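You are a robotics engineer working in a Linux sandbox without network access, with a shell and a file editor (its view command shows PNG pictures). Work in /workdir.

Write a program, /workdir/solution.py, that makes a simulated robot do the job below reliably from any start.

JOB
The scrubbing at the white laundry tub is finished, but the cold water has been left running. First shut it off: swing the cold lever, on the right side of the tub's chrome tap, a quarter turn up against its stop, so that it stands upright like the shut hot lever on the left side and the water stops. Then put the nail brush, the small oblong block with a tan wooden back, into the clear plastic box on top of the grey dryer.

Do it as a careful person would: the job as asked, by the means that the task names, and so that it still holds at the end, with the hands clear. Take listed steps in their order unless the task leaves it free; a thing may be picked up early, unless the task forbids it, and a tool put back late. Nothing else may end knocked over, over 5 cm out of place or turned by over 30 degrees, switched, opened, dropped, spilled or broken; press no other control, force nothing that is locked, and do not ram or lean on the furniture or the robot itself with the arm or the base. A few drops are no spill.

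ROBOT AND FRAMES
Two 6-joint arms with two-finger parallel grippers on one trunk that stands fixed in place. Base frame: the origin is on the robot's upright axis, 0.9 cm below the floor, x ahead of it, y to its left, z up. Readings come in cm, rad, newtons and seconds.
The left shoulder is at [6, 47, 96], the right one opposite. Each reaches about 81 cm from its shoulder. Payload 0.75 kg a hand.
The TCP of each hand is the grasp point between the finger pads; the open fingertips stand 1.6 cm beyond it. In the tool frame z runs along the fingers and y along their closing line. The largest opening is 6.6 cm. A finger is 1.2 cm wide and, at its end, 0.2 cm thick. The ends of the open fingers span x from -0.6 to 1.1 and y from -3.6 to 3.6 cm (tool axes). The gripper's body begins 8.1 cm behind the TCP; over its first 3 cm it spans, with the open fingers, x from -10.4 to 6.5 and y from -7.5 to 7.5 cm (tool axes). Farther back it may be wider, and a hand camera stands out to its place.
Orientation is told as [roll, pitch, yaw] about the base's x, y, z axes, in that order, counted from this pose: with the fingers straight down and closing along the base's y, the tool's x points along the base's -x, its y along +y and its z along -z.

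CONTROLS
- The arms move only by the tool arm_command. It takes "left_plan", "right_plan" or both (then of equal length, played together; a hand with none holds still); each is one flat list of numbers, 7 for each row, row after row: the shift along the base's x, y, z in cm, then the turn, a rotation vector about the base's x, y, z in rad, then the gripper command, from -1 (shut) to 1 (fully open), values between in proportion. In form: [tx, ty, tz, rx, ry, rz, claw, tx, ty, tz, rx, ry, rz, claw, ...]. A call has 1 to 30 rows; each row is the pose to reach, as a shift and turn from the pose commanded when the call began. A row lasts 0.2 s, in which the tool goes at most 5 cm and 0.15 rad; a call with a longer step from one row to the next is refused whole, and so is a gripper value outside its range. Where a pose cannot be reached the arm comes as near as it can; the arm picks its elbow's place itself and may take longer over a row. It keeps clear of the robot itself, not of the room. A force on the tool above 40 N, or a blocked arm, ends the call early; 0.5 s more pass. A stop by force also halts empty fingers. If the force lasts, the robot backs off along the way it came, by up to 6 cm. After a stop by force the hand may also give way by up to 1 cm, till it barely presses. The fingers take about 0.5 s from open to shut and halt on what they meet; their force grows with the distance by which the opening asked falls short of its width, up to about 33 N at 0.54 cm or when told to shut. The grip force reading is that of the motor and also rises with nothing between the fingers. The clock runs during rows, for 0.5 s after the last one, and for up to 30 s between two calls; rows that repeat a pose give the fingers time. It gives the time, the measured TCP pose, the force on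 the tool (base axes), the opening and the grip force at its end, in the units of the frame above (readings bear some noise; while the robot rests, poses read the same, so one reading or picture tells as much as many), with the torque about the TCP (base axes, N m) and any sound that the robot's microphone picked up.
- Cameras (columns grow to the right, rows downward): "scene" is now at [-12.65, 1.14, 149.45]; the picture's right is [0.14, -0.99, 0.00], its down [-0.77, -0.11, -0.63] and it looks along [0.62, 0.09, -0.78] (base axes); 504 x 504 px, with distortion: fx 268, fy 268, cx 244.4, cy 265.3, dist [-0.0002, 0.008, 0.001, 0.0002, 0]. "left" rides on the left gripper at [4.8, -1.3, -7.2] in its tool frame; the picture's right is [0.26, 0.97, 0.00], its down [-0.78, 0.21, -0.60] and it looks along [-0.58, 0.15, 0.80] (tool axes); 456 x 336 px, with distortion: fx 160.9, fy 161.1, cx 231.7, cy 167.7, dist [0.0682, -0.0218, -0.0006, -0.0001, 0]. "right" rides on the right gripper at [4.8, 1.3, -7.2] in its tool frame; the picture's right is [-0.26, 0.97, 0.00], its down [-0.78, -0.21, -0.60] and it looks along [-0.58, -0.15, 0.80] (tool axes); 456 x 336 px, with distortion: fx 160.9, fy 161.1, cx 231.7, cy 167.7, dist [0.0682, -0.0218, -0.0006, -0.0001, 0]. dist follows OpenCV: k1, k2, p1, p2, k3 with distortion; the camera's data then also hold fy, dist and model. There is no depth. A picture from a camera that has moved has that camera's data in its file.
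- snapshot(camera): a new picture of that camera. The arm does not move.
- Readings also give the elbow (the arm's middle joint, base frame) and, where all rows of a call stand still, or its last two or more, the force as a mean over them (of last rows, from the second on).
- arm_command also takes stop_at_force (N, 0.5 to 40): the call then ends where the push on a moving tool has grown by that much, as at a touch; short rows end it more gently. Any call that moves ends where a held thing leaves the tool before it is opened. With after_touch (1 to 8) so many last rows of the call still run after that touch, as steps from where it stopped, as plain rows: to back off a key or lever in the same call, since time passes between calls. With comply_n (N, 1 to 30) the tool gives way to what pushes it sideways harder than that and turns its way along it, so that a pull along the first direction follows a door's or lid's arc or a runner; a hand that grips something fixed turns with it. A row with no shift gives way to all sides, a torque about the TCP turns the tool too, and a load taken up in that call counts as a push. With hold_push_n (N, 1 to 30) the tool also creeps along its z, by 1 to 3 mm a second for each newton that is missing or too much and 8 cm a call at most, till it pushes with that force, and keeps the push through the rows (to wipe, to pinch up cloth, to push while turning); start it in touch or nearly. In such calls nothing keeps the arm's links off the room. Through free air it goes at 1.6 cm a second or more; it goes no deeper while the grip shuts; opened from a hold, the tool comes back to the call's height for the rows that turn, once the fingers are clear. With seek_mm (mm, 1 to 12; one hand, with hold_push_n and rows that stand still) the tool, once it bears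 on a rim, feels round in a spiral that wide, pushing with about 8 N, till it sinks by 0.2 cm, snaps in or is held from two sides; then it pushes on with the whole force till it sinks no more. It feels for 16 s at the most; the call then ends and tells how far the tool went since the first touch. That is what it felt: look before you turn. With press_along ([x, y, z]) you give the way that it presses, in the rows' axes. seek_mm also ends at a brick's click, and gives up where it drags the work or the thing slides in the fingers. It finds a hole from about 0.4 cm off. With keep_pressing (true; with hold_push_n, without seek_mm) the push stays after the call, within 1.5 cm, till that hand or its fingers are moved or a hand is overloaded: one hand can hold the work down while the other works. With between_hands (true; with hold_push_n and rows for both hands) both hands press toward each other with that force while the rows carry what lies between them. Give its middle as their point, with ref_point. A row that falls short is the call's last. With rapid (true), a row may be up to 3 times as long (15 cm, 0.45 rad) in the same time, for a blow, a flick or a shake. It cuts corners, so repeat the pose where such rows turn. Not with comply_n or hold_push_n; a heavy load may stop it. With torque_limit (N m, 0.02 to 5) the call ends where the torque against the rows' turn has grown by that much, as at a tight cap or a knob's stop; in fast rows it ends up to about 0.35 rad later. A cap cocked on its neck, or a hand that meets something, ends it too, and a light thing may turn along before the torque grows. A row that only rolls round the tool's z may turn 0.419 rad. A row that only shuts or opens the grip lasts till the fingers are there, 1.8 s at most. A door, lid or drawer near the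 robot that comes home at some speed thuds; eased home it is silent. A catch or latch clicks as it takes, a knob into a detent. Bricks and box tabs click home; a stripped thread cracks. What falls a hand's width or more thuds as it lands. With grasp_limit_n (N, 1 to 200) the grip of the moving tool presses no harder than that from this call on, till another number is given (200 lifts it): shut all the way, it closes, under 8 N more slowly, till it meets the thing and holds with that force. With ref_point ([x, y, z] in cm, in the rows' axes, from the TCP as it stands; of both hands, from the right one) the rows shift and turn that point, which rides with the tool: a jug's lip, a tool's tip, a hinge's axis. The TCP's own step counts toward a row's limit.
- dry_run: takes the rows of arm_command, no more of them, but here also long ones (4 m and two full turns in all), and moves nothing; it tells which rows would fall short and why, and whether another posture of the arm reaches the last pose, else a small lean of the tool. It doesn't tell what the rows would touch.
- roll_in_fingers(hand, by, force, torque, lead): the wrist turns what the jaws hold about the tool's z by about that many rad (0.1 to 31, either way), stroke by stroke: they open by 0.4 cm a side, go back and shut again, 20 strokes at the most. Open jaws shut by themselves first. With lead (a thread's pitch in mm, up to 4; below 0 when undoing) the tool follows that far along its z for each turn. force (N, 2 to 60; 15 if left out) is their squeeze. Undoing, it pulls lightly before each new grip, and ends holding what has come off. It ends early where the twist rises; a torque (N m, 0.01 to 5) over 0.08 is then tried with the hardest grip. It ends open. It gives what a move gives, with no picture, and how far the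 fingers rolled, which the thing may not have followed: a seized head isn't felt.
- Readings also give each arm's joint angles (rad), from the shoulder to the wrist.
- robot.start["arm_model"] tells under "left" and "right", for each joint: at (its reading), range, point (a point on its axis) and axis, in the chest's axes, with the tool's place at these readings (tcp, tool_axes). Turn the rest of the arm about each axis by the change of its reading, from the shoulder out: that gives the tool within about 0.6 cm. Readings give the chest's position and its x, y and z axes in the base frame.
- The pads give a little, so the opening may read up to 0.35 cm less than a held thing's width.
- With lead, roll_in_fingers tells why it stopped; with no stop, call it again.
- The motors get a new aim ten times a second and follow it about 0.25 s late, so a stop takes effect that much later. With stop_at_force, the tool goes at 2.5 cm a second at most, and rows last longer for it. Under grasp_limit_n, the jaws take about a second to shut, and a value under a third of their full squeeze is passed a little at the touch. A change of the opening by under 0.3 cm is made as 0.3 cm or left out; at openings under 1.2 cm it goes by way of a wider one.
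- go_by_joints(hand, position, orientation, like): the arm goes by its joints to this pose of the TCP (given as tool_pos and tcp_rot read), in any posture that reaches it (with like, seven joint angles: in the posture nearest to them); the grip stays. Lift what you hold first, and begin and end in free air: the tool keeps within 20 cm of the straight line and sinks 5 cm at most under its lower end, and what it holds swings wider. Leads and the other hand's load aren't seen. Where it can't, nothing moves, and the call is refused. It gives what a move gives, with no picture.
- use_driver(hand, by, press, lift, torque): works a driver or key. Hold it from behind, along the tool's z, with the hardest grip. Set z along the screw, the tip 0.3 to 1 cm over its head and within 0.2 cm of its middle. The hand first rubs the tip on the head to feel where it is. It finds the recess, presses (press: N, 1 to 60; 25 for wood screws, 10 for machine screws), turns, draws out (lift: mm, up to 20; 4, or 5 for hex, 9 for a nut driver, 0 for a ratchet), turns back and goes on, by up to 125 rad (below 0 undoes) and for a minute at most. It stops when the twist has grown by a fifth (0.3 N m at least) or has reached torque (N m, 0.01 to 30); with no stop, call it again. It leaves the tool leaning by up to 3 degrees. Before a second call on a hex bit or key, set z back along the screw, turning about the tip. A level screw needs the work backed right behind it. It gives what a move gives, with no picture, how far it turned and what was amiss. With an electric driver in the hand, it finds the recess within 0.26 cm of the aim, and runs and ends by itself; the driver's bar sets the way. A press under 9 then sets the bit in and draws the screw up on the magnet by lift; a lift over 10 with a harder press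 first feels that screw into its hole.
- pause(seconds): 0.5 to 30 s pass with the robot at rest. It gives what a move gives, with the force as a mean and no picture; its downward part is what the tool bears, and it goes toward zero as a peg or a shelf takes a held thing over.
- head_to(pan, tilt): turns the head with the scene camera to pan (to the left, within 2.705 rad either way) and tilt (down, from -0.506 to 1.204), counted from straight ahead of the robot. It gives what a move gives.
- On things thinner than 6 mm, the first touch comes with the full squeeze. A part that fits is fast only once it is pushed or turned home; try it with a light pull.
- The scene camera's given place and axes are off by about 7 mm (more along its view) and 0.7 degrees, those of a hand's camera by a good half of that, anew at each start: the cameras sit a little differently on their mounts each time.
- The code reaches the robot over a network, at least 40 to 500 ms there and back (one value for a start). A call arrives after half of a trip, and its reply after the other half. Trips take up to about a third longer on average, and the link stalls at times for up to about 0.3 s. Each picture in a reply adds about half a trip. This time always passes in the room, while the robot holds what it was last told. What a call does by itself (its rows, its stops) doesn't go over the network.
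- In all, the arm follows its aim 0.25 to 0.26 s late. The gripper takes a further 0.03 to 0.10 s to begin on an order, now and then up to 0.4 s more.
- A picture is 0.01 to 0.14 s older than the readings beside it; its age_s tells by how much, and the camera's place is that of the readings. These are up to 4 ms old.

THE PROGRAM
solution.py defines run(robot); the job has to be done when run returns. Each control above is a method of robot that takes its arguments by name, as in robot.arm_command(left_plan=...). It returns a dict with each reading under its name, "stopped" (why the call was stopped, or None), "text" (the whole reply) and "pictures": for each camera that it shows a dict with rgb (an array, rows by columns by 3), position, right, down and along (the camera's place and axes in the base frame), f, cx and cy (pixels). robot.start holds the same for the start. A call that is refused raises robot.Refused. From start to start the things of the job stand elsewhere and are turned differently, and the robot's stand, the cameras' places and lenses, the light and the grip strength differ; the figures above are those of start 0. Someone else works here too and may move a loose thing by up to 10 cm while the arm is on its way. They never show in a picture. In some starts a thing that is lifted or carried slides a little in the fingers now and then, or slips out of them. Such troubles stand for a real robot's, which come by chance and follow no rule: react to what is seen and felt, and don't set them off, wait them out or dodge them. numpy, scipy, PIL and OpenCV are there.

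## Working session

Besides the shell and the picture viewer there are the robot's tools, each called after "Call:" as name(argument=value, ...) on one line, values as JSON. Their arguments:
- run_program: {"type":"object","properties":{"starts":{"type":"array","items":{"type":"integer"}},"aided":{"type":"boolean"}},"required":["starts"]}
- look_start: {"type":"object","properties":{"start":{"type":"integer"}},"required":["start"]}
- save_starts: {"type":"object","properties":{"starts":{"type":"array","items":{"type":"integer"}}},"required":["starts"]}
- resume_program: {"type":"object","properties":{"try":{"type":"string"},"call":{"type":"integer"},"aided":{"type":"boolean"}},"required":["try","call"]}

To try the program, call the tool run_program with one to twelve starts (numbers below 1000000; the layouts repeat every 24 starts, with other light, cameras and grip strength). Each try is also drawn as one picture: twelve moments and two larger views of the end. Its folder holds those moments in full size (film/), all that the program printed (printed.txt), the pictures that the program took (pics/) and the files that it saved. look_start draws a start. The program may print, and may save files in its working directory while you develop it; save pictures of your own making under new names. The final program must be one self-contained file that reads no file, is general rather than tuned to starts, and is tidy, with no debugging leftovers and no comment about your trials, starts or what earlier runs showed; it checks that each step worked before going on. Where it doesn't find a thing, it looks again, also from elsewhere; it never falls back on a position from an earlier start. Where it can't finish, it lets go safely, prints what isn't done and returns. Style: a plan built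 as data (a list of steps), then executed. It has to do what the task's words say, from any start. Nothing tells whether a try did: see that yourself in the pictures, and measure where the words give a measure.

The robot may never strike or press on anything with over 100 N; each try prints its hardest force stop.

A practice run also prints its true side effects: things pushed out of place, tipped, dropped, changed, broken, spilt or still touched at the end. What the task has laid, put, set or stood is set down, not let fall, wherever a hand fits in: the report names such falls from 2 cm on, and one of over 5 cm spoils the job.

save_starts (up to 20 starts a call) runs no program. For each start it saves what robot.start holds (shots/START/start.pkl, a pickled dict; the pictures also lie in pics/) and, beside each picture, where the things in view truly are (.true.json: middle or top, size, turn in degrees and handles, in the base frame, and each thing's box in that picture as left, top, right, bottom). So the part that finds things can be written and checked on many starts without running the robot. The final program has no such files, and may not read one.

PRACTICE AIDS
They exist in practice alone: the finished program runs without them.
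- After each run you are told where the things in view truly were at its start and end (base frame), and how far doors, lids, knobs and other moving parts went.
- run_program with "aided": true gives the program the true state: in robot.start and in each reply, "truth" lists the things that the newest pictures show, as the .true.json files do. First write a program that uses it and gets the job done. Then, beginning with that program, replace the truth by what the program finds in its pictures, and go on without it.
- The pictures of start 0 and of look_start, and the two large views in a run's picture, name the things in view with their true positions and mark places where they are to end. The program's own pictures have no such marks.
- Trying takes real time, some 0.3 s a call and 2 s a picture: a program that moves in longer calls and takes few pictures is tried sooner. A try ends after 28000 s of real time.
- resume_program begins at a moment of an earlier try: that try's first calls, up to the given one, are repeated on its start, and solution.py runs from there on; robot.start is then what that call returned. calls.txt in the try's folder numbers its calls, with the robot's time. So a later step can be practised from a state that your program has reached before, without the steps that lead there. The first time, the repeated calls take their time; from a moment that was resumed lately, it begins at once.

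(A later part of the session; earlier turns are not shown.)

Call:
run_program(starts=[26,30,34,28], aided=true)

```text
start 26: the program ran to its end; ended at 355 s after 155 calls; force stops 7, the hardest at 68 N; side effects: none; picture: runs/014_start26/film.png
truly, at the start (base frame, cm): cold tap middle [79.7, -44.3, 91.8], turned to 85.0 degrees (shut 0.0, open 85.0); nail brush middle [30.4, 16.2, 87.3], turned 160.0 degrees; food tub middle [45.1, 4.9, 88.6], turned -173.0 degrees; tumble dryer water tank middle [32.7, 45.2, 77.5], slid to 0.0 (shut 0.0, open 20.0); clothes peg middle [44.6, 26.0, 86.1], turned -89.0 degrees; tumble dryer program dial middle [24.7, 26.7, 78.3], turned to 0.0 degrees (shut 0.0, open 315.0); washing machine start button middle [26.9, 65.8, 76.7], slid to -0.0 (shut 0.0, open 0.2)
truly, at the end (base frame, cm): cold tap middle [81.7, -44.3, 93.7], turned to -0.0 degrees (shut 0.0, open 85.0); nail brush middle [30.4, 16.2, 87.3], turned 160.0 degrees; food tub middle [45.1, 4.9, 88.6], turned -173.0 degrees; tap spout middle [73.8, -38.0, 113.6], turned to 0.0 degrees (shut 0.0, open 60.0); tumble dryer water tank middle [32.7, 45.2, 77.5], slid to 0.0 (shut 0.0, open 20.0); washing machine program dial middle [25.7, 91.8, 78.3], turned to 0.0 degrees (shut 0.0, open 315.0)
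truly, parts that move: cold tap turns from 0 (shut) to 85 (open) degrees: 85 at the start, -0 to 85 on the way, -0 at the end; tumble dryer water tank slides from 0 (shut) to 200 (open) mm: 0 at the start, 0 to 0 on the way, 0 at the end; tumble dryer program dial turns from 0 (shut) to 315 (open) degrees: 0 at the start, 0 to 0 on the way, 0 at the end; washing machine start button slides from 0 (shut) to 2 (open) mm: -0 at the start, -0 to -0 on the way, -0 at the end; washing machine program dial turns from 0 (shut) to 315 (open) degrees: 0 at the start, 0 to 0 on the way, 0 at the end; tap spout turns from 0 (shut) to 60 (open) degrees: 0 at the start, 0 to 0 on the way, 0 at the end; hot tap turns from 0 (shut) to 85 (open) degrees: 0 at the start, 0 to 0 on the way, 0 at the end; washing machine power button slides from 0 (shut) to 2 (open) mm: -0 at the start, -0 to -0 on the way, -0 at the end
swing_lever: the cold lever does not give way
swing_lever: the cold lever does not give way
leave_tap: stopped in row 2 (right hand): the force on the tool passed its limit at 40 N (the readings are from after the stop); the commanded pose is now the measured one
check_lever: the cold lever does not stand upright against its stop
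check_lever: the cold lever does not stand upright against its stop
Not done: shut off the cold water; put the nail brush into the box

start 30: the program ran to its end; ended at 1037 s after 436 calls; force stops 13, the hardest at 62 N; side effects: none; picture: runs/014_start30/film.png
truly, at the start (base frame, cm): cold tap middle [79.0, -34.1, 91.3], turned to 85.0 degrees (shut 0.0, open 85.0); nail brush middle [45.5, 18.5, 86.8], turned 165.0 degrees; food tub middle [67.3, 16.6, 88.1], turned -105.0 degrees; clothes peg middle [52.1, 32.2, 85.5], turned -90.0 degrees
truly, at the end (base frame, cm): cold tap middle [81.1, -34.1, 93.2], turned to -0.0 degrees (shut 0.0, open 85.0); nail brush middle [45.5, 18.2, 86.8], turned 175.0 degrees; food tub middle [69.9, 16.1, 88.1], turned -106.0 degrees; tumble dryer water tank middle [33.0, 55.9, 76.9], slid to 0.0 (shut 0.0, open 20.0); tap spout middle [73.2, -27.7, 113.1], turned to 0.0 degrees (shut 0.0, open 60.0); tumble dryer program dial middle [24.8, 37.5, 77.7], turned to 0.0 degrees (shut 0.0, open 315.0)
truly, parts that move: cold tap turns from 0 (shut) to 85 (open) degrees: 85 at the start, -0 to 85 on the way, -0 at the end; tumble dryer water tank slides from 0 (shut) to 200 (open) mm: 0 at the start, 0 to 0 on the way, 0 at the end; tumble dryer program dial turns from 0 (shut) to 315 (open) degrees: 0 at the start, 0 to 0 on the way, 0 at the end; tap spout turns from 0 (shut) to 60 (open) degrees: 0 at the start, 0 to 0 on the way, 0 at the end; hot tap turns from 0 (shut) to 85 (open) degrees: 0 at the start, 0 to 0 on the way, 0 at the end
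swing_lever: the cold lever does not give way
leave_tap: stopped in row 2 (right hand): the force on the tool passed its limit at 40 N (the readings are from after the stop); the commanded pose is now the measured one
swing_lever: the cold lever does not give way
check_lever: the cold lever does not stand upright against its stop
lower_into_box: the brush cannot be set down in the box as it is held
lower_into_box: the brush cannot be set down in the box as it is held
lower_into_box: the brush cannot be set down in the box as it is held
lower_into_box: the brush cannot be set down in the box as it is held
lower_into_box: the brush cannot be set down in the box as it is held
lower_into_box: the brush cannot be set down in the box as it is held
lower_into_box: the brush cannot be set down in the box as it is held
Not done: put the nail brush into the box

start 34: the program ran to its end; ended at 554 s after 242 calls; force stops 6, the hardest at 60 N; side effects: none; picture: runs/014_start34/film.png
truly, at the start (base frame, cm): cold tap middle [76.2, -33.7, 91.3], turned to 85.0 degrees (shut 0.0, open 85.0); nail brush middle [38.8, 22.3, 86.8], turned 52.0 degrees; food tub middle [70.1, 16.3, 88.1], turned -175.0 degrees; tap spout middle [70.6, -27.2, 113.1], turned to 0.0 degrees (shut 0.0, open 60.0); hot tap middle [78.5, -21.0, 93.1], turned to 0.0 degrees (shut 0.0, open 85.0)
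truly, at the end (base frame, cm): cold tap middle [78.3, -33.7, 93.1], turned to -0.0 degrees (shut 0.0, open 85.0); nail brush middle [44.5, 25.1, 86.8], turned 55.0 degrees; food tub middle [70.1, 16.3, 88.1], turned -175.0 degrees; tumble dryer water tank middle [32.4, 57.4, 76.9], slid to 0.0 (shut 0.0, open 20.0); tap spout middle [70.6, -27.2, 113.1], turned to 0.0 degrees (shut 0.0, open 60.0); tumble dryer program dial middle [23.8, 39.3, 77.7], turned to 0.0 degrees (shut 0.0, open 315.0)
truly, parts that move: cold tap turns from 0 (shut) to 85 (open) degrees: 85 at the start, -0 to 85 on the way, -0 at the end; tap spout turns from 0 (shut) to 60 (open) degrees: 0 at the start, 0 to 0 on the way, 0 at the end; hot tap turns from 0 (shut) to 85 (open) degrees: 0 at the start, 0 to 0 on the way, 0 at the end; tumble dryer water tank slides from 0 (shut) to 200 (open) mm: 0 at the start, 0 to 0 on the way, 0 at the end; tumble dryer program dial turns from 0 (shut) to 315 (open) degrees: 0 at the start, 0 to 0 on the way, 0 at the end
check_lever: the cold lever does not stand upright against its stop
pick_brush: the brush is not where it was seen
measure_box: the box is not where it was seen
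pick_brush: the brush is not where it was seen
pick_brush: the brush is not where it was seen
measure_box: the box is not where it was seen
measure_box: the box is not where it was seen
lower_into_box: the brush cannot be set down in the box as it is held
Not done: put the nail brush into the box

start 28: the program ran to its end; ended at 134 s after 74 calls; force stops 3, the hardest at 55 N; side effects: none; picture: runs/014_start28/film.png
truly, at the start (base frame, cm): cold tap middle [74.0, -21.7, 90.3], turned to 85.0 degrees (shut 0.0, open 85.0); nail brush middle [40.0, 42.2, 85.8], turned 37.0 degrees; food tub middle [68.5, 26.0, 87.1], turned 18.0 degrees
truly, at the end (base frame, cm): cold tap middle [76.1, -21.7, 92.2], turned to -0.0 degrees (shut 0.0, open 85.0); nail brush middle [40.0, 42.2, 85.8], turned 37.0 degrees; food tub middle [68.5, 26.0, 87.1], turned 18.0 degrees; tumble dryer water tank middle [28.5, 68.5, 76.0], slid to 0.0 (shut 0.0, open 20.0); tumble dryer program dial middle [20.2, 50.2, 76.8], turned to 0.0 degrees (shut 0.0, open 315.0)
truly, parts that move: cold tap turns from 0 (shut) to 85 (open) degrees: 85 at the start, -0 to 85 on the way, -0 at the end; tumble dryer water tank slides from 0 (shut) to 200 (open) mm: 0 at the start, 0 to 0 on the way, 0 at the end; tumble dryer program dial turns from 0 (shut) to 315 (open) degrees: 0 at the start, 0 to 0 on the way, 0 at the end; tap spout turns from 0 (shut) to 60 (open) degrees: 0 at the start, 0 to 0 on the way, 0 at the end; hot tap turns from 0 (shut) to 85 (open) degrees: 0 at the start, 0 to 0 on the way, 0 at the end
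measure_box: it found no way there; nothing moved
measure_box: it found no way there; nothing moved
measure_box: it found no way there; nothing moved
measure_box: it found no way there; nothing moved
measure_box: it found no way there; nothing moved
measure_box: it found no way there; nothing moved
measure_box: it found no way there; nothing moved
Not done: put the nail brush into the box
```

```bash
cd /workdir; cat > dev/lv.sh <<'EOF'
# condensed lever log
awk '/STEP lift_lever/{p=1} /STEP locate|STEP leave_tap/{p=0} p' runs/$1/dbg.txt | python3 -c "
import sys,re
out=[];F=''
for l in sys.stdin:
    l=l.strip()
    if l.startswith(('arm','go_')): m=re.search(r'F \[(.*?)\]',l); F=('J' if l[0]=='g' else '')+','.join(str(round(float(x))) for x in m[1].split(','))+('!'+re.search(r'at (\d+) N',l)[1] if 'passed' in l else '')
    elif l.startswith('TIP'): out.append('(%s)%s'%(','.join('%.1f'%float(x) for x in re.findall(r'-?\d+\.\d*',l)),F))
    elif l.startswith(('STEP lift','FAIL check','= lever','= water')): out.append(('\n' if 'lift' in l else '')+l[:22])
    elif l.startswith('STEP press'): out.append('||')
print(' '.join(out))"
EOF
for s in 26 34 28; do echo == $s; sh dev/lv.sh 014_start$s | cut -c1-900; done; echo == 30; sh dev/lv.sh 014_start30 | cut -c1-600 | head -3
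```

```text
== 26

STEP lift_lever (-11.1,-3.1,-0.4)17,-5,-7 (-10.3,0.8,-2.5)-2,0,5 (-5.2,1.5,-2.3)-26,0,3 (-4.8,1.5,-0.3)4,-3,-15 (-4.1,1.4,1.1)9,-6,-19 (-4.1,1.6,0.9)31,-7,-25 (-4.2,1.9,0.7)-7,1,0!40 (-4.2,1.9,0.8)J5,0,1 (-4.3,1.9,0.8)-7,1,0!40 (-4.3,1.9,0.8)J4,0,1 
STEP lift_lever (-11.0,-3.1,-0.2)18,-5,-7 (-10.1,0.8,-2.4)-10,1,5 (-4.8,1.9,-1.4)-20,1,4 (-4.5,2.0,1.1)13,-2,-11 (-4.0,1.7,1.4)-5,-3,-12 (-3.1,1.6,2.5)1,-4,-15 (-3.1,1.6,2.5)8,-5,-19 (-3.0,1.6,2.5)10,-3,-21 (-3.1,1.6,2.5)22,-5,-24 
STEP lift_lever (-10.8,-3.4,-0.4)19,-5,-8 (-10.0,0.7,-2.1)-9,1,5 (-4.9,1.8,-1.4)-20,2,5 (-4.6,1.9,1.3)3,-1,-8 (-3.9,1.8,2.7)-1,-2,-8 (-3.2,1.7,3.6)3,-3,-8 (-2.1,1.6,4.4)-22,-1,2 (-0.9,1.7,4.9)-22,-1,4 || (-0.5,1.7,5.1)-28,0,4 (0.0,1.8,5.2)-27,1,3 (0.5,1.8,5.3)-29,-1,5 (0.8,1.9,5.3)-28,1,6 (1.3,2.1,5.3)8,0,0!40 (1.2,2.1,5.3)J1,0,-1 (1.4,2.2,5.7)-33,1,5 (1.7,2.5,5.9)13,0,-1!40 (1.7,2.5,5.8)J0,0,0 (2.0,2.7,6.6)-29,1,6 (2.4,3.0,6.7)-32,3,7 (2.7,3.5,6.7)12,1,-1!40 (2.7,3.4,6.7)J-2,0,1 = lever_lean 0.08 FAIL check_lever the c 
STEP lift_lever (-11.1,-2.9,-0.4)19,-6,-7 (-10.2,0.8,-2.1)-14,2,4 (-5.2,2.0,-2.2)-19,1,6 (-4.7,2.2,1.1)5,-1,-7 (-4.2,1.9,2.3)-1,-2,-8 (-3.3,1.8,3.6)0,-1,-6 (-2.3,1.6,4.5)-19,0,4 (-1.2,1.5,4.6)-21,-1,4 || (-0.7,1.6,4.5)-22,0,4 (-0.1,1.6,4.5)-22,0,4 (0.4,1.5,4.6)-23,-1,4 (0.9,1.7,4.6)-23,-1,6 (1.2,1.9,4.6)-33,0,5 (1.4,2.6,4.6)-9,0,5!68 (1.5,2.5,4.6)J7,-1,0 (1.7,2.5,5.1)-25,1,6 (2.2,2.9,5.1)-21,3,6 (2.7,3.4,5.1)-37,3,11 = lever_lean 0.07 FAIL check_lever the c
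== 34

STEP lift_lever (-10.9,-3.2,0.2)16,-2,-8 (-9.8,0.8,-2.0)-15,-3,4 (-5.2,1.8,-2.5)-21,-4,5 (-4.8,1.8,-0.3)3,-2,-15 (-4.2,1.8,1.7)1,-3,-16 (-3.2,1.8,3.6)-2,-4,-14 (-2.3,2.1,5.1)-15,-2,2 (-1.3,2.2,5.8)-22,0,5 || (-0.8,2.2,5.9)-24,2,5 (-0.4,2.2,6.1)-24,4,3 (0.0,2.2,6.2)-24,4,4 (0.4,2.2,6.3)-25,6,4 (0.8,2.2,6.4)-26,6,5 (1.1,2.3,6.4)-33,8,6 (1.2,2.5,6.2)-30,-1,6!60 (1.1,2.5,6.2)J2,-1,-1 (1.3,2.8,6.7)-29,-1,2 (1.5,3.0,6.6)-39,0,4 (1.5,3.3,6.7)6,1,2!40 (1.5,3.3,6.7)J-2,0,0 (1.6,3.4,7.0)-31,-2,3 (1.9,3.9,7.1)3,2,0!40 (1.9,3.9,7.1)J-5,-1,2 = lever_lean 0.04 FAIL check_lever the c 
STEP lift_lever (-10.9,-3.0,0.3)16,-1,-7 (-10.0,0.6,-1.7)-14,-3,6 (-5.2,2.1,-1.9)-17,-3,4 (-4.7,2.2,1.4)0,-1,-9 (-4.1,2.2,2.7)-1,2,-8 (-3.1,1.3,3.4)-16,0,4 (-2.0,1.2,4.2)-17,-3,6 (-0.9,1.9,4.6)-17,-3,5 || (-0.6,2.0,4.8)-17,-2,3 (-0.1,1.5,4.8)-20,-2,3 (0.4,1.4,4.8)-20,-2,3 (0.6,1.6,4.8)-39,-5,5 (0.7,1.9,4.8)9,2,-1!55 (0.7,1.9,4.8)J-3,-2,0 (0.8,2.0,5.1)-24,-1,4 (0.9,2.2,5.1)4,0,-1!40 (0.9,2.2,5.1)J-7,-1,2 (1.0,2.3,5.4)-34,-4,4 (1.1,2.4,5.4)3,0,1!40 = lever_lean 0.04 = water_runs False
== 28

STEP lift_lever (-11.2,-3.1,-0.1)3,0,6 (-10.0,0.7,-1.8)-12,-6,4 (-5.2,2.0,-2.3)-19,-5,4 (-4.8,2.0,-0.3)-6,-2,-14 (-4.3,1.8,1.7)1,2,-13 (-3.3,1.8,3.5)-1,-1,-13 (-2.1,1.8,5.1)-19,-6,2 (-1.1,1.9,5.7)-22,-5,5 || (-0.9,1.9,5.8)-23,-4,4 (-0.5,1.9,6.0)-23,-2,3 (-0.2,1.9,6.1)-23,0,4 (0.2,1.9,6.2)-24,-1,3 (0.5,1.9,6.2)-24,3,6 (0.8,1.9,6.3)-26,3,4 (1.1,1.9,6.3)-32,2,4 (1.1,2.1,6.2)-22,-3,5!55 (1.1,2.2,6.1)J-10,-4,1 (1.1,2.3,6.3)-29,-7,3 (1.3,2.6,6.4)5,2,0!40 (1.2,2.7,6.3)J-5,0,2 (1.3,2.7,6.6)-31,-7,4 (1.4,3.0,6.6)10,4,-2!40 = lever_lean 0.04 = water_runs False
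== 30

STEP lift_lever (-10.8,-2.6,0.2)5,-1,4 (-9.9,0.7,-2.0)-16,-2,5 (-5.3,1.8,-2.7)-26,-4,4 (-5.0,1.6,-2.6)3,-4,-20 (-5.0,1.7,-2.7)2,1,1!40 (-5.0,1.7,-2.7)J-2,-1,0 (-5.1,1.6,-2.2)-2,-1,0!40 (-5.2,1.6,-2.3)J5,0,0 (-4.8,1.5,-1.1)11,-4,-25 
STEP lift_lever (-11.0,-3.1,-0.1)20,0,-8 (-10.0,0.6,-1.7)-16,-2,5 (-5.1,2.1,-1.7)-21,-2,5 (-4.9,2.2,-0.7)-2,-1,-14 (-4.9,2.2,-0.7)6,-2,-17 (-4.9,1.9,-0.5)26,3,-23 (-5.0,1.9,-0.5)-1,0,0!40 (-5.0,1.9,-0.5)J4,-1,0 
```

```bash
cd /workdir; sh dev/lv.sh 014_start30 | tail -2 | cut -c1-700; grep -n "STEP lift_lever" -A14 runs/014_start30/dbg.txt | grep arm | head -4; sed -n '14,22p' runs/014_start30/calls.txt;  grep -n "STEP lift_lever" -A14 runs/014_start26/dbg.txt | grep arm | head -3; grep cross runs/014_start30/dbg.txt | sed -n 5p;  grep find_room runs/014_start30/dbg.txt | head -1
```

```text
STEP lift_lever (-11.1,-2.9,0.1)19,-2,-8 (-10.0,0.7,-1.9)-16,-2,6 (-5.2,2.2,-1.8)-22,-2,7 (-5.0,2.3,-0.5)-2,-1,-14 (-5.0,2.3,-0.4)0,0,-16 (-4.9,1.3,0.3)8,-1,-17 (-4.2,1.2,1.6)-2,-6,-16 (-3.2,1.6,3.7)-20,-5,-3 (-2.2,2.8,6.8)-22,-2,4 (-1.3,2.9,7.2)-26,2,9 || (-0.8,3.0,7.4)-29,3,9 (-0.5,3.0,7.5)-28,4,10 (-0.0,3.0,7.6)-26,6,10 (0.4,3.0,7.6)-27,5,10 (0.8,2.8,7.2)-29,7,9 (1.3,2.8,7.2)-27,8,9 (1.4,3.0,7.2)10,2,0!40 (1.4,3.0,7.2)J14,0,-1 (1.6,3.2,7.9)-30,-1,5 (1.9,3.8,8.0)3,0,0!40 (1.9,3.8,8.1)J2,0,0 (2.2,4.0,8.8)-31,-1,7 (2.4,4.4,8.8)-35,0,10 = lever_lean 0.09 FAIL check_lever the c 
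STEP lift_lever (-10.9,-3.2,0.5)19,-1,-7 (-9.7,0.6,-1.8)-18,-2,5 (-5.1,1.9,-1.8)-21,-2,6 (-4.8,1.9,1.1)-2,-2,-8 (-4.1,1.9,2.5)-3,0,-7 (-3.2,1.8,3.7)-22,-2,4 (-2.1,1.5,4.4)-17,-3,4 (-1.1,1.4,4.5)-22,-4,6 || (-0.6,1.5,4.5)-21,-3,4 (-0.1,1.5,4.5)-25,-3,4 (0.5,1.6,4.7)-29,-4,5 (0.8,2.1,4.7)-36,-6,9 (0.8,2.6,4.6)-1,0,3!62 (0.8,2.4,4.5)J-3,0,2 (1.0,2.4,5.1)-28,-2,6 (1.1,2.6,5.2)4,0,0!40 (1.1,2.6,5.2)J2,-1,0 (1.2,2.6,5.2)-2,-3,2!40 = lever_lean 0.07 = water_runs False
37-   arm r 3 t 28.5 [ 69.56 -40.32  91.85] F [4.8, -1.0, 3.5] op 0.0 
40-   arm r 3 t 29.7 [ 70.5  -36.98  89.68] F [-16.0, -2.0, 5.4] op 0.0 
43-   arm r 6 t 31.4 [ 75.05 -35.85  89.04] F [-26.2, -3.7, 4.3] op 0.0 
46-   arm r 9 t 33.8 [ 75.32 -35.99  89.11] F [2.9, -3.7, -20.2] op 0.0 
14 24.8 s snapshot
15 26.0 s arm_command
16 26.0 s snapshot
17 27.2 s arm_command
18 27.3 s snapshot
19 28.5 s arm_command
20 29.7 s arm_command
21 31.4 s arm_command
22 33.8 s arm_command
39-   arm r 3 t 46.4 [ 69.42 -50.18  91.82] F [17.4, -5.0, -7.2] op 0.0 
42-   arm r 3 t 47.6 [ 70.12 -46.25  89.68] F [-2.3, -0.5, 4.6] op 0.0 
45-   arm r 7 t 49.6 [ 75.12 -45.45  89.88] F [-25.5, 0.1, 3.0] op 0.0 
= cross_sights [ 81.75 -36.77  91.39] [-4.82 -2.08  4.22] 1.05
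= find_room <[ 79.92 -36.22  93.24] [0. 0. 1.]> 0.81
```

```bash
cd /workdir && ls && ls dev src runs && cat src/p1.py src/p2.py
```

```text
dev
pics
runs
shots
solution.py
src
start0
dev:
__pycache__
arm.py
cap.py
collect.py
data.py
ed.py
fing.py
lib.py
lv.sh
m0.png
m1.png
m2.png
m3.png
mk.sh
mont.py
plan.py
rapid.py
sh.sh
sol.py
summ.py
t.py
z.png
z.py
z2.png

runs:
003_start8
004_start0
005_start0
006_start0
006_start1
007_start0
007_start2
007_start4
008_start0
008_start2
008_start4
009_start1
009_start10
009_start2
009_start4
010_start15
010_start2
010_start3
011_start24
011_start25
011_start26
011_start27
011_start28
011_start29
011_start30
011_start31
011_start32
011_start33
011_start34
011_start35
012_start25
013_start25
014_start26
014_start28
014_start30
014_start34

src:
dev_tail.py
p1.py
p2.py
p3.py
p4.py
p5.py
"""Shut the cold lever of the laundry tap, then put the nail brush into the clear box.

Lengths are in cm, angles in rad. The head camera finds things roughly. The camera of the
working hand then measures them in that arm's own readings, together with the "skew": the
small turn by which the hand truly differs from what is read.
"""
import itertools
from collections import namedtuple

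import cv2
import numpy as np
from scipy.ndimage import map_coordinates
from scipy.optimize import least_squares
from scipy.spatial.transform import Rotation


class Failed(Exception):
    """A step of the plan did not work."""


# ---------------------------------------------------------------- geometry

UP = np.array([0.0, 0.0, 1.0])
FINGERS_DOWN = np.diag([-1.0, 1.0, -1.0])


def turn(roll=0.0, pitch=0.0, yaw=0.0):
    angles = np.stack(np.broadcast_arrays(roll, pitch, yaw), -1)
    return Rotation.from_euler("xyz", angles).as_matrix()


def unit(vectors):
    return vectors / np.maximum(np.linalg.norm(vectors, axis=-1, keepdims=True), 1e-9)


def grid(*axes):
    return np.array(list(itertools.product(*axes)), float)


class Pose:
    """A place p and an orientation R; both may have a leading batch axis."""

    def __init__(self, p=(0, 0, 0), R=np.eye(3)):
        self.p, self.R = np.asarray(p, float), np.asarray(R, float)

    def __matmul__(self, other):
        return Pose(self.p + (self.R @ other.p[..., None])[..., 0], self.R @ other.R)

    def inverse(self):
        back = np.swapaxes(self.R, -1, -2)
        return Pose(-(back @ self.p[..., None])[..., 0], back)

    def point(self, local):
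        return self.p + self.R @ np.asarray(local, float)

    def points(self, local):
        return local @ np.swapaxes(self.R, -1, -2) + self.p[..., None, :]

    def shifted(self, by):
        return Pose(self.p + by, self.R)

    def distance(self, other):
        return np.linalg.norm(other.p - self.p)

    def turn_to(self, other):
        return Rotation.from_matrix(other.R @ self.R.T).as_rotvec()

    def line_to(self, other, step, swing):
        """Evenly spaced poses up to `other`, at most `step` cm and `swing` rad apart."""
        spin = self.turn_to(other)
        count = int(max(self.distance(other) / step, np.linalg.norm(spin) / swing)) + 1
        return [Pose(self.p + t * (other.p - self.p), Rotation.from_rotvec(t * spin).as_matrix() @ self.R)
                for t in np.arange(1, count + 1) / count]

    @property
    def yaw(self):
        return np.arctan2(self.R[1, 0], self.R[0, 0])


def level(values, roll=0.0):
    """The pose for values [x, y, z, yaw, ...]."""
    return Pose(values[..., :3], turn(roll, 0.0, values[..., 3]))


def climb(score, start, spread, rounds=16, tries=160):
    """Maximise a score of many parameter rows at once; gives the best row and its score."""
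    dice = np.random.default_rng(0)
    best = mean = np.array(start, float)
    cover = np.diag(np.square(spread))
    for _ in range(rounds):
        rows = np.vstack([best, dice.multivariate_normal(mean, cover, tries)])
        values = score(rows)
        top = rows[np.argsort(-values)[:tries // 8]]
        cover = 0.4 * cover + 0.6 * (top - mean).T @ (top - mean) / len(top)
        best, mean = top[0], top.mean(0)
    return best, values.max()


def ring(length, width, radius, z):
    """Corner points of a rounded rectangle."""
    return np.array([(a * (length / 2 - radius + radius * np.cos(t)), b * (width / 2 - radius + radius * np.sin(t)), z)
                     for a in (-1, 1) for b in (-1, 1) for t in np.linspace(0, np.pi / 2, 4)])


def strokes(corners, count):
    """Short pieces [piece, end, xyz] along the line through the corners."""
    corners = np.array(corners, float)
    points = [np.linspace(a, b, count + 1) for a, b in zip(corners, corners[1:])]
    return np.vstack([np.stack([line[:-1], line[1:]], 1) for line in points])


# ---------------------------------------------------------------- shapes of the things

# The room's frame has its origin in the blue cap on the cold lever's hub, x toward the wall.
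TUB_TOP, DRYER_TOP = -4.1, -6.05
DRYER_X, DRYER_Y = (-55.3, 2.0), (42.5, 102.0)
PUDDLE = np.array([-26.0, 8.4, -29.7])
ROOM_EDGES = np.vstack([
    strokes([(x, y, TUB_TOP) for x, y in ((-55, 35), (3.3, 35), (3.3, -20), (-55, -20), (-55, 35))], 20),
    strokes([(DRYER_X[i], DRYER_Y[j], DRYER_TOP) for i, j in ((1, 0), (0, 0), (0, 1))], 20)])

# The box's frame is in the middle of its foot, the brush's in the middle of its wooden back.
BOX_HEIGHT, BOX_FLOOR = 6.0, 0.4
BOX = np.vstack([ring(15.0, 11.0, 1.5, BOX_HEIGHT), ring(13.8, 9.8, 1.3, 0.1)])
WOOD = np.vstack([ring(9.0, 3.1, 0.8, 0.9), ring(9.5, 3.6, 1.0, 0.6), ring(9.5, 3.6, 1.0, -0.6), ring(9.0, 3.1, 0.8, -0.9)])
RIM = np.vstack([grid(np.linspace(-7.3, 7.3, 13), (-5.3, 5.3), [BOX_HEIGHT]), grid((-7.3, 7.3), np.linspace(-5.3, 5.3, 11), [BOX_HEIGHT])])

# With its bristles the brush is a block, about as high as wide, whichever way it lies.
BLOCK_MIDDLE = 1.7
BLOCK = grid((-4.5, 4.5), (-BLOCK_MIDDLE, BLOCK_MIDDLE), (-BLOCK_MIDDLE, BLOCK_MIDDLE))
Lie = namedtuple("Lie", "roll wood_height pad_height")
ON_BRISTLES, ON_SIDE, ON_BACK = Lie(0.0, 2.5, 1.9), Lie(np.pi / 2, 1.8, 1.9), Lie(np.pi, 0.9, 1.5)


# ---------------------------------------------------------------- pictures

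class View:
    """A picture as three channels (light, bluish, wooden) with its camera's pose and lens."""

    def __init__(self, picture, tool=None, mount=(0, 0, 0)):
        self.tool = tool or Pose()
        axes = np.transpose([picture[key] for key in ("right", "down", "along")])
        self.camera = Pose(picture["position"], axes).shifted(self.tool.R @ mount)
        self.focus = np.array([picture["f"], picture.get("fy", picture["f"])])
        self.middle = np.array([picture["cx"], picture["cy"]])
        self.lens = np.array(picture.get("dist", np.zeros(5)), float)
        self.rgb = cv2.GaussianBlur(np.asarray(picture["rgb"], np.float32), (0, 0), 0.8)
        red, green, blue = self.rgb.transpose(2, 0, 1)
        self.light = np.log(self.rgb.mean(2) + 8)
        self.bluish = np.log((green + 4) * (blue + 4)) / 2 - np.log(red + 4)
        self.wooden = np.log(red + 20) - np.log(blue + 20)
        robot_black = cv2.erode(self.light, np.ones((5, 5))) < np.percentile(self.light, 75) - 0.9
        self.bluish[robot_black] = np.nan

    def project(self, points):
        local = (points - self.camera.p) @ self.camera.R
        flat = local[..., :2] / np.maximum(local[..., 2:], 0.3)
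        r2 = np.minimum((flat ** 2).sum(-1, keepdims=True), 3.5)
        k1, k2, p1, p2 = self.lens[:4]
        slant = np.array([p2, p1])
        bent = flat * (1 + k1 * r2 + k2 * r2 ** 2 + 2 * (flat @ slant)[..., None]) + r2 * slant
        return bent * self.focus + self.middle

    def shows(self, pixels):
        return ((pixels >= 0) & (pixels <= np.subtract(self.light.shape[::-1], 1))).all(-1)

    def apparent(self, pose, skew):
        """Where a thing seems to be to a hand camera that is turned by `skew` about its TCP."""
        return Pose(self.tool.p, np.swapaxes(skew, -1, -2)) @ pose.shifted(-self.tool.p)

    def edges(self, pieces, pose):
        """Pixels and normals of the pieces made by strokes()."""
        start, end = (self.project(pose.points(pieces[:, i])) for i in (0, 1))
        return (start + end) / 2, unit((end - start)[..., ::-1] * [-1, 1])

    def outline(self, body, poses, count=72):
        """Evenly spaced pixels and inward normals round a convex body, for a batch of poses."""
        pixels = self.project(poses.points(body))
        around = np.linspace(0, 2 * np.pi, 33)
        reach = np.stack([np.cos(around), np.sin(around)], 1) @ np.swapaxes(pixels, 1, 2)
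        batch = np.arange(len(pixels))[:, None]
        corners = pixels[batch, reach.argmax(2)]
        sides = np.diff(corners, axis=1)
        ends = np.linalg.norm(sides, axis=2).cumsum(1)
        stations = ends[:, -1:] * (np.arange(count) + 0.5) / count
        side = (stations[:, :, None] > ends[:, None, :]).sum(2)
        along = unit(sides[batch, side])
        points = corners[batch, side + 1] - along * (ends[batch, side] - stations)[..., None]
        return points, along[..., ::-1] * [-1, 1]

    def step(self, channel, pixels, normals, gap, scale):
        """How much a channel rises along the normals, softly limited to between -1 and 1."""
        inner, outer = pixels + gap * normals, pixels - gap * normals
        rise = sample(channel, inner) - sample(channel, outer)
        return np.nan_to_num(rise / np.hypot(rise, scale)) * (self.shows(inner) & self.shows(outer))


def sample(channel, pixels):
    return map_coordinates(channel, [pixels[..., 1], pixels[..., 0]], order=1, mode="nearest")


def sharpen(score, start, spread, gaps):
    """Climb a score(rows, gap) with ever narrower gaps across the edges."""
    best, spread = np.array(start, float), np.array(spread, float)
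    for gap in gaps:
        best, value = climb(lambda rows: score(rows, gap), best, spread * gap / gaps[0])
    return best, value


def best_of(score, candidates, spread, gaps, keep=4):
    """Sharpen the most promising candidates that lie apart from each other; gives the best."""
    values = np.concatenate([score(part, gaps[0]) for part in np.array_split(candidates, len(candidates) // 1000 + 1)])
    found = []
    for _ in range(keep):
        start = candidates[values.argmax()]
        values[(abs(candidates - start) <= 2.5 * np.array(spread)).all(1)] = -np.inf
        found.append(sharpen(score, start, spread, gaps))
    return max(found, key=lambda result: result[1])


def find_room(view):
    """The room's frame, from the edges of the tub and of the dryer's top, and the quality of the fit."""
    def score(rows, gap):
        return view.step(view.light, *view.edges(ROOM_EDGES, level(rows)), gap, 0.15).mean(1)

    candidates = grid(np.arange(66, 92, 2.0), np.arange(-62, -4, 2.0), [91.0], np.arange(-0.28, 0.24, 0.04))
    best, value = best_of(score, candidates, [1.5, 1.5, 1.5, 0.03], (4, 1.2))
    return level(best), value


def box_fit(view, poses, gap):
    pixels, normals = view.outline(BOX, poses)
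    tint = view.step(view.bluish, pixels, normals, gap + 0.6, 0.025)
    return (tint + 0.4 * abs(view.step(view.light, pixels, normals, gap, 0.05)) * (tint != 0)).mean(1)


def brush_fit(view, poses, gap):
    return view.step(view.wooden, *view.outline(WOOD, poses), gap, 0.35).mean(1)


def find_on_dryer(view, room, fit, height, pitch):
    """Search the dryer's top for the level pose that `fit` likes best; gives it and its quality."""
    spots = grid(np.arange(*DRYER_X, pitch), np.arange(*DRYER_Y, pitch), [DRYER_TOP + height], np.arange(8) * np.pi / 8)
    spots[:, :3] = room.points(spots[:, :3])
    best, value = best_of(lambda rows, gap: fit(view, level(rows), gap), spots, [1.2, 1.2, 0, 0.2], (3, 1.2))
    return level(best), value


def find_mount(view, opening):
    """How far a hand's camera sits from its given place, from the edges of the open fingers."""
    y = opening / 2
    finger = np.vstack([strokes([(-1.55, y + 0.41, -2.4), (-0.11, y, 1.6), (0.86, y, 1.6)], 10),
                        strokes([(0.86, y + 0.29, 1.6), (1.6, y + 1.79, -2.0)], 10)])
    pieces = np.vstack([finger[:, ::-1], finger * [1, -1, 1]])

    def score(rows, gap):
        return view.step(view.light, *view.edges(pieces, view.tool @ Pose(-rows)), gap, 1.0).mean(1)

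    return sharpen(score, [0, 0, 0], [0.4, 0.4, 0.4], (5, 1.2))[0]


def measure(views, fit, guess, doubt, roll=0.0):
    """Fit a level thing near `guess` [x, y, z, yaw, skew] to the views of one hand posture."""
    def quality(rows, gap):
        skew = Rotation.from_rotvec(rows[:, 4:]).as_matrix()
        return np.array([fit(view, view.apparent(level(rows, roll), skew), gap) for view in views])

    def score(rows, gap):
        return quality(rows, gap).sum(0) - 0.004 * (((rows - guess) / doubt) ** 2).sum(1)

    best, _ = sharpen(score, guess, doubt, (12, 4, 1.5))
    return best, quality(best[None], 1.5)[:, 0]


def find_cap(view, expected):
    """The pixel of the blue cap near where it is expected, or None."""
    balanced = view.rgb / view.rgb.mean((0, 1))
    rows, columns = np.indices(view.light.shape)
    u, v = view.project(expected)
    blue = (balanced[..., 2] - 1.3 * balanced[..., 0]) * (np.hypot(columns - u, rows - v) < 60)
    peak = np.unravel_index(cv2.GaussianBlur(blue, (0, 0), 1.2).argmax(), blue.shape)
    if blue[peak] < 0.2:
        return None
    patches = cv2.connectedComponents((blue > 0.3 * blue[peak]).astype(np.uint8))[1]
    weights = blue * (patches == patches[peak])
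    return np.array([np.average(columns, weights=weights), np.average(rows, weights=weights)])


def cross_sights(sights, guess):
    """The point seen in all (view, pixel) sights, the hand's skew, and the worst miss in pixels."""
    def misses(x):
        skew = Rotation.from_rotvec(x[3:]).as_matrix()
        return np.ravel([view.project(view.apparent(Pose(x[:3]), skew).p) - pixel for view, pixel in sights])

    x = least_squares(lambda x: np.r_[misses(x), (x[:3] - guess) / 1.5, x[3:] / 0.05], np.r_[guess, 0, 0, 0]).x
    return x[:3], Rotation.from_rotvec(x[3:]).as_matrix(), abs(misses(x)).max()


def lever_lean(view, hub):
    """How far the cold lever leans forward, seen from the right; a quarter turn if it is not near upright.

    The chrome rod shows fine streaks, unlike the wall before it and the shadows on that wall."""
    streaks = abs(view.light - cv2.GaussianBlur(view.light, (0, 0), 1.2))
    leans = np.radians(np.arange(-8, 20, 0.5))
    levers = hub @ Pose(R=turn(pitch=-leans))

    def band(offsets):
        points = np.array([(x, 0.8 - 0.135 * z, z) for x in offsets for z in np.linspace(2.5, 6, 15)])
        return sample(streaks, view.project(levers.points(points))).mean(1)

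    contrast = band(np.linspace(-0.7, 0, 8)) - 1.5 * band(np.linspace(-1.6, -1.0, 7))
    return leans[contrast.argmax()] if contrast.max() > 0.02 else np.pi / 2


def water_runs(view, room):
    """Whether the stream's bluish puddle stands on the tub's floor."""
    def tint(*radii):
        circles = [(r * np.cos(a), r * np.sin(a), 0) for r in radii for a in np.linspace(0, 2 * np.pi, 40)]
        return np.nanmedian(sample(view.bluish, view.project(room.points(PUDDLE + circles))))

    return tint(5, 6, 7) - tint(11, 12, 13) > 0.015


def find_in_hand(view, before):
    """The pose of the held brush in the tool frame: it may have slid, or swung about the pads."""
    def poses(rows):
        return Pose(rows[..., :3], turn(0.0, rows[..., 3], rows[..., 4]) @ before.R)

    def score(rows, gap):
        strain = ((rows[:, 1] - before.p[1]) / 0.6) ** 2 + (rows[:, 4] / 0.08) ** 2 + (rows[:, 3] / 0.8) ** 2
        return brush_fit(view, view.tool @ poses(rows), gap) - 0.004 * strain

    candidates = grid(np.arange(-4, 4.6, 0.5), before.p[1:2], np.arange(-2, 5.6, 0.5), np.arange(-2, 2.05, 0.125), [0])
    best, value = best_of(score, candidates, [0.4, 0.3, 0.4, 0.1, 0.04], (10, 2.5))
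    return poses(best), value
```

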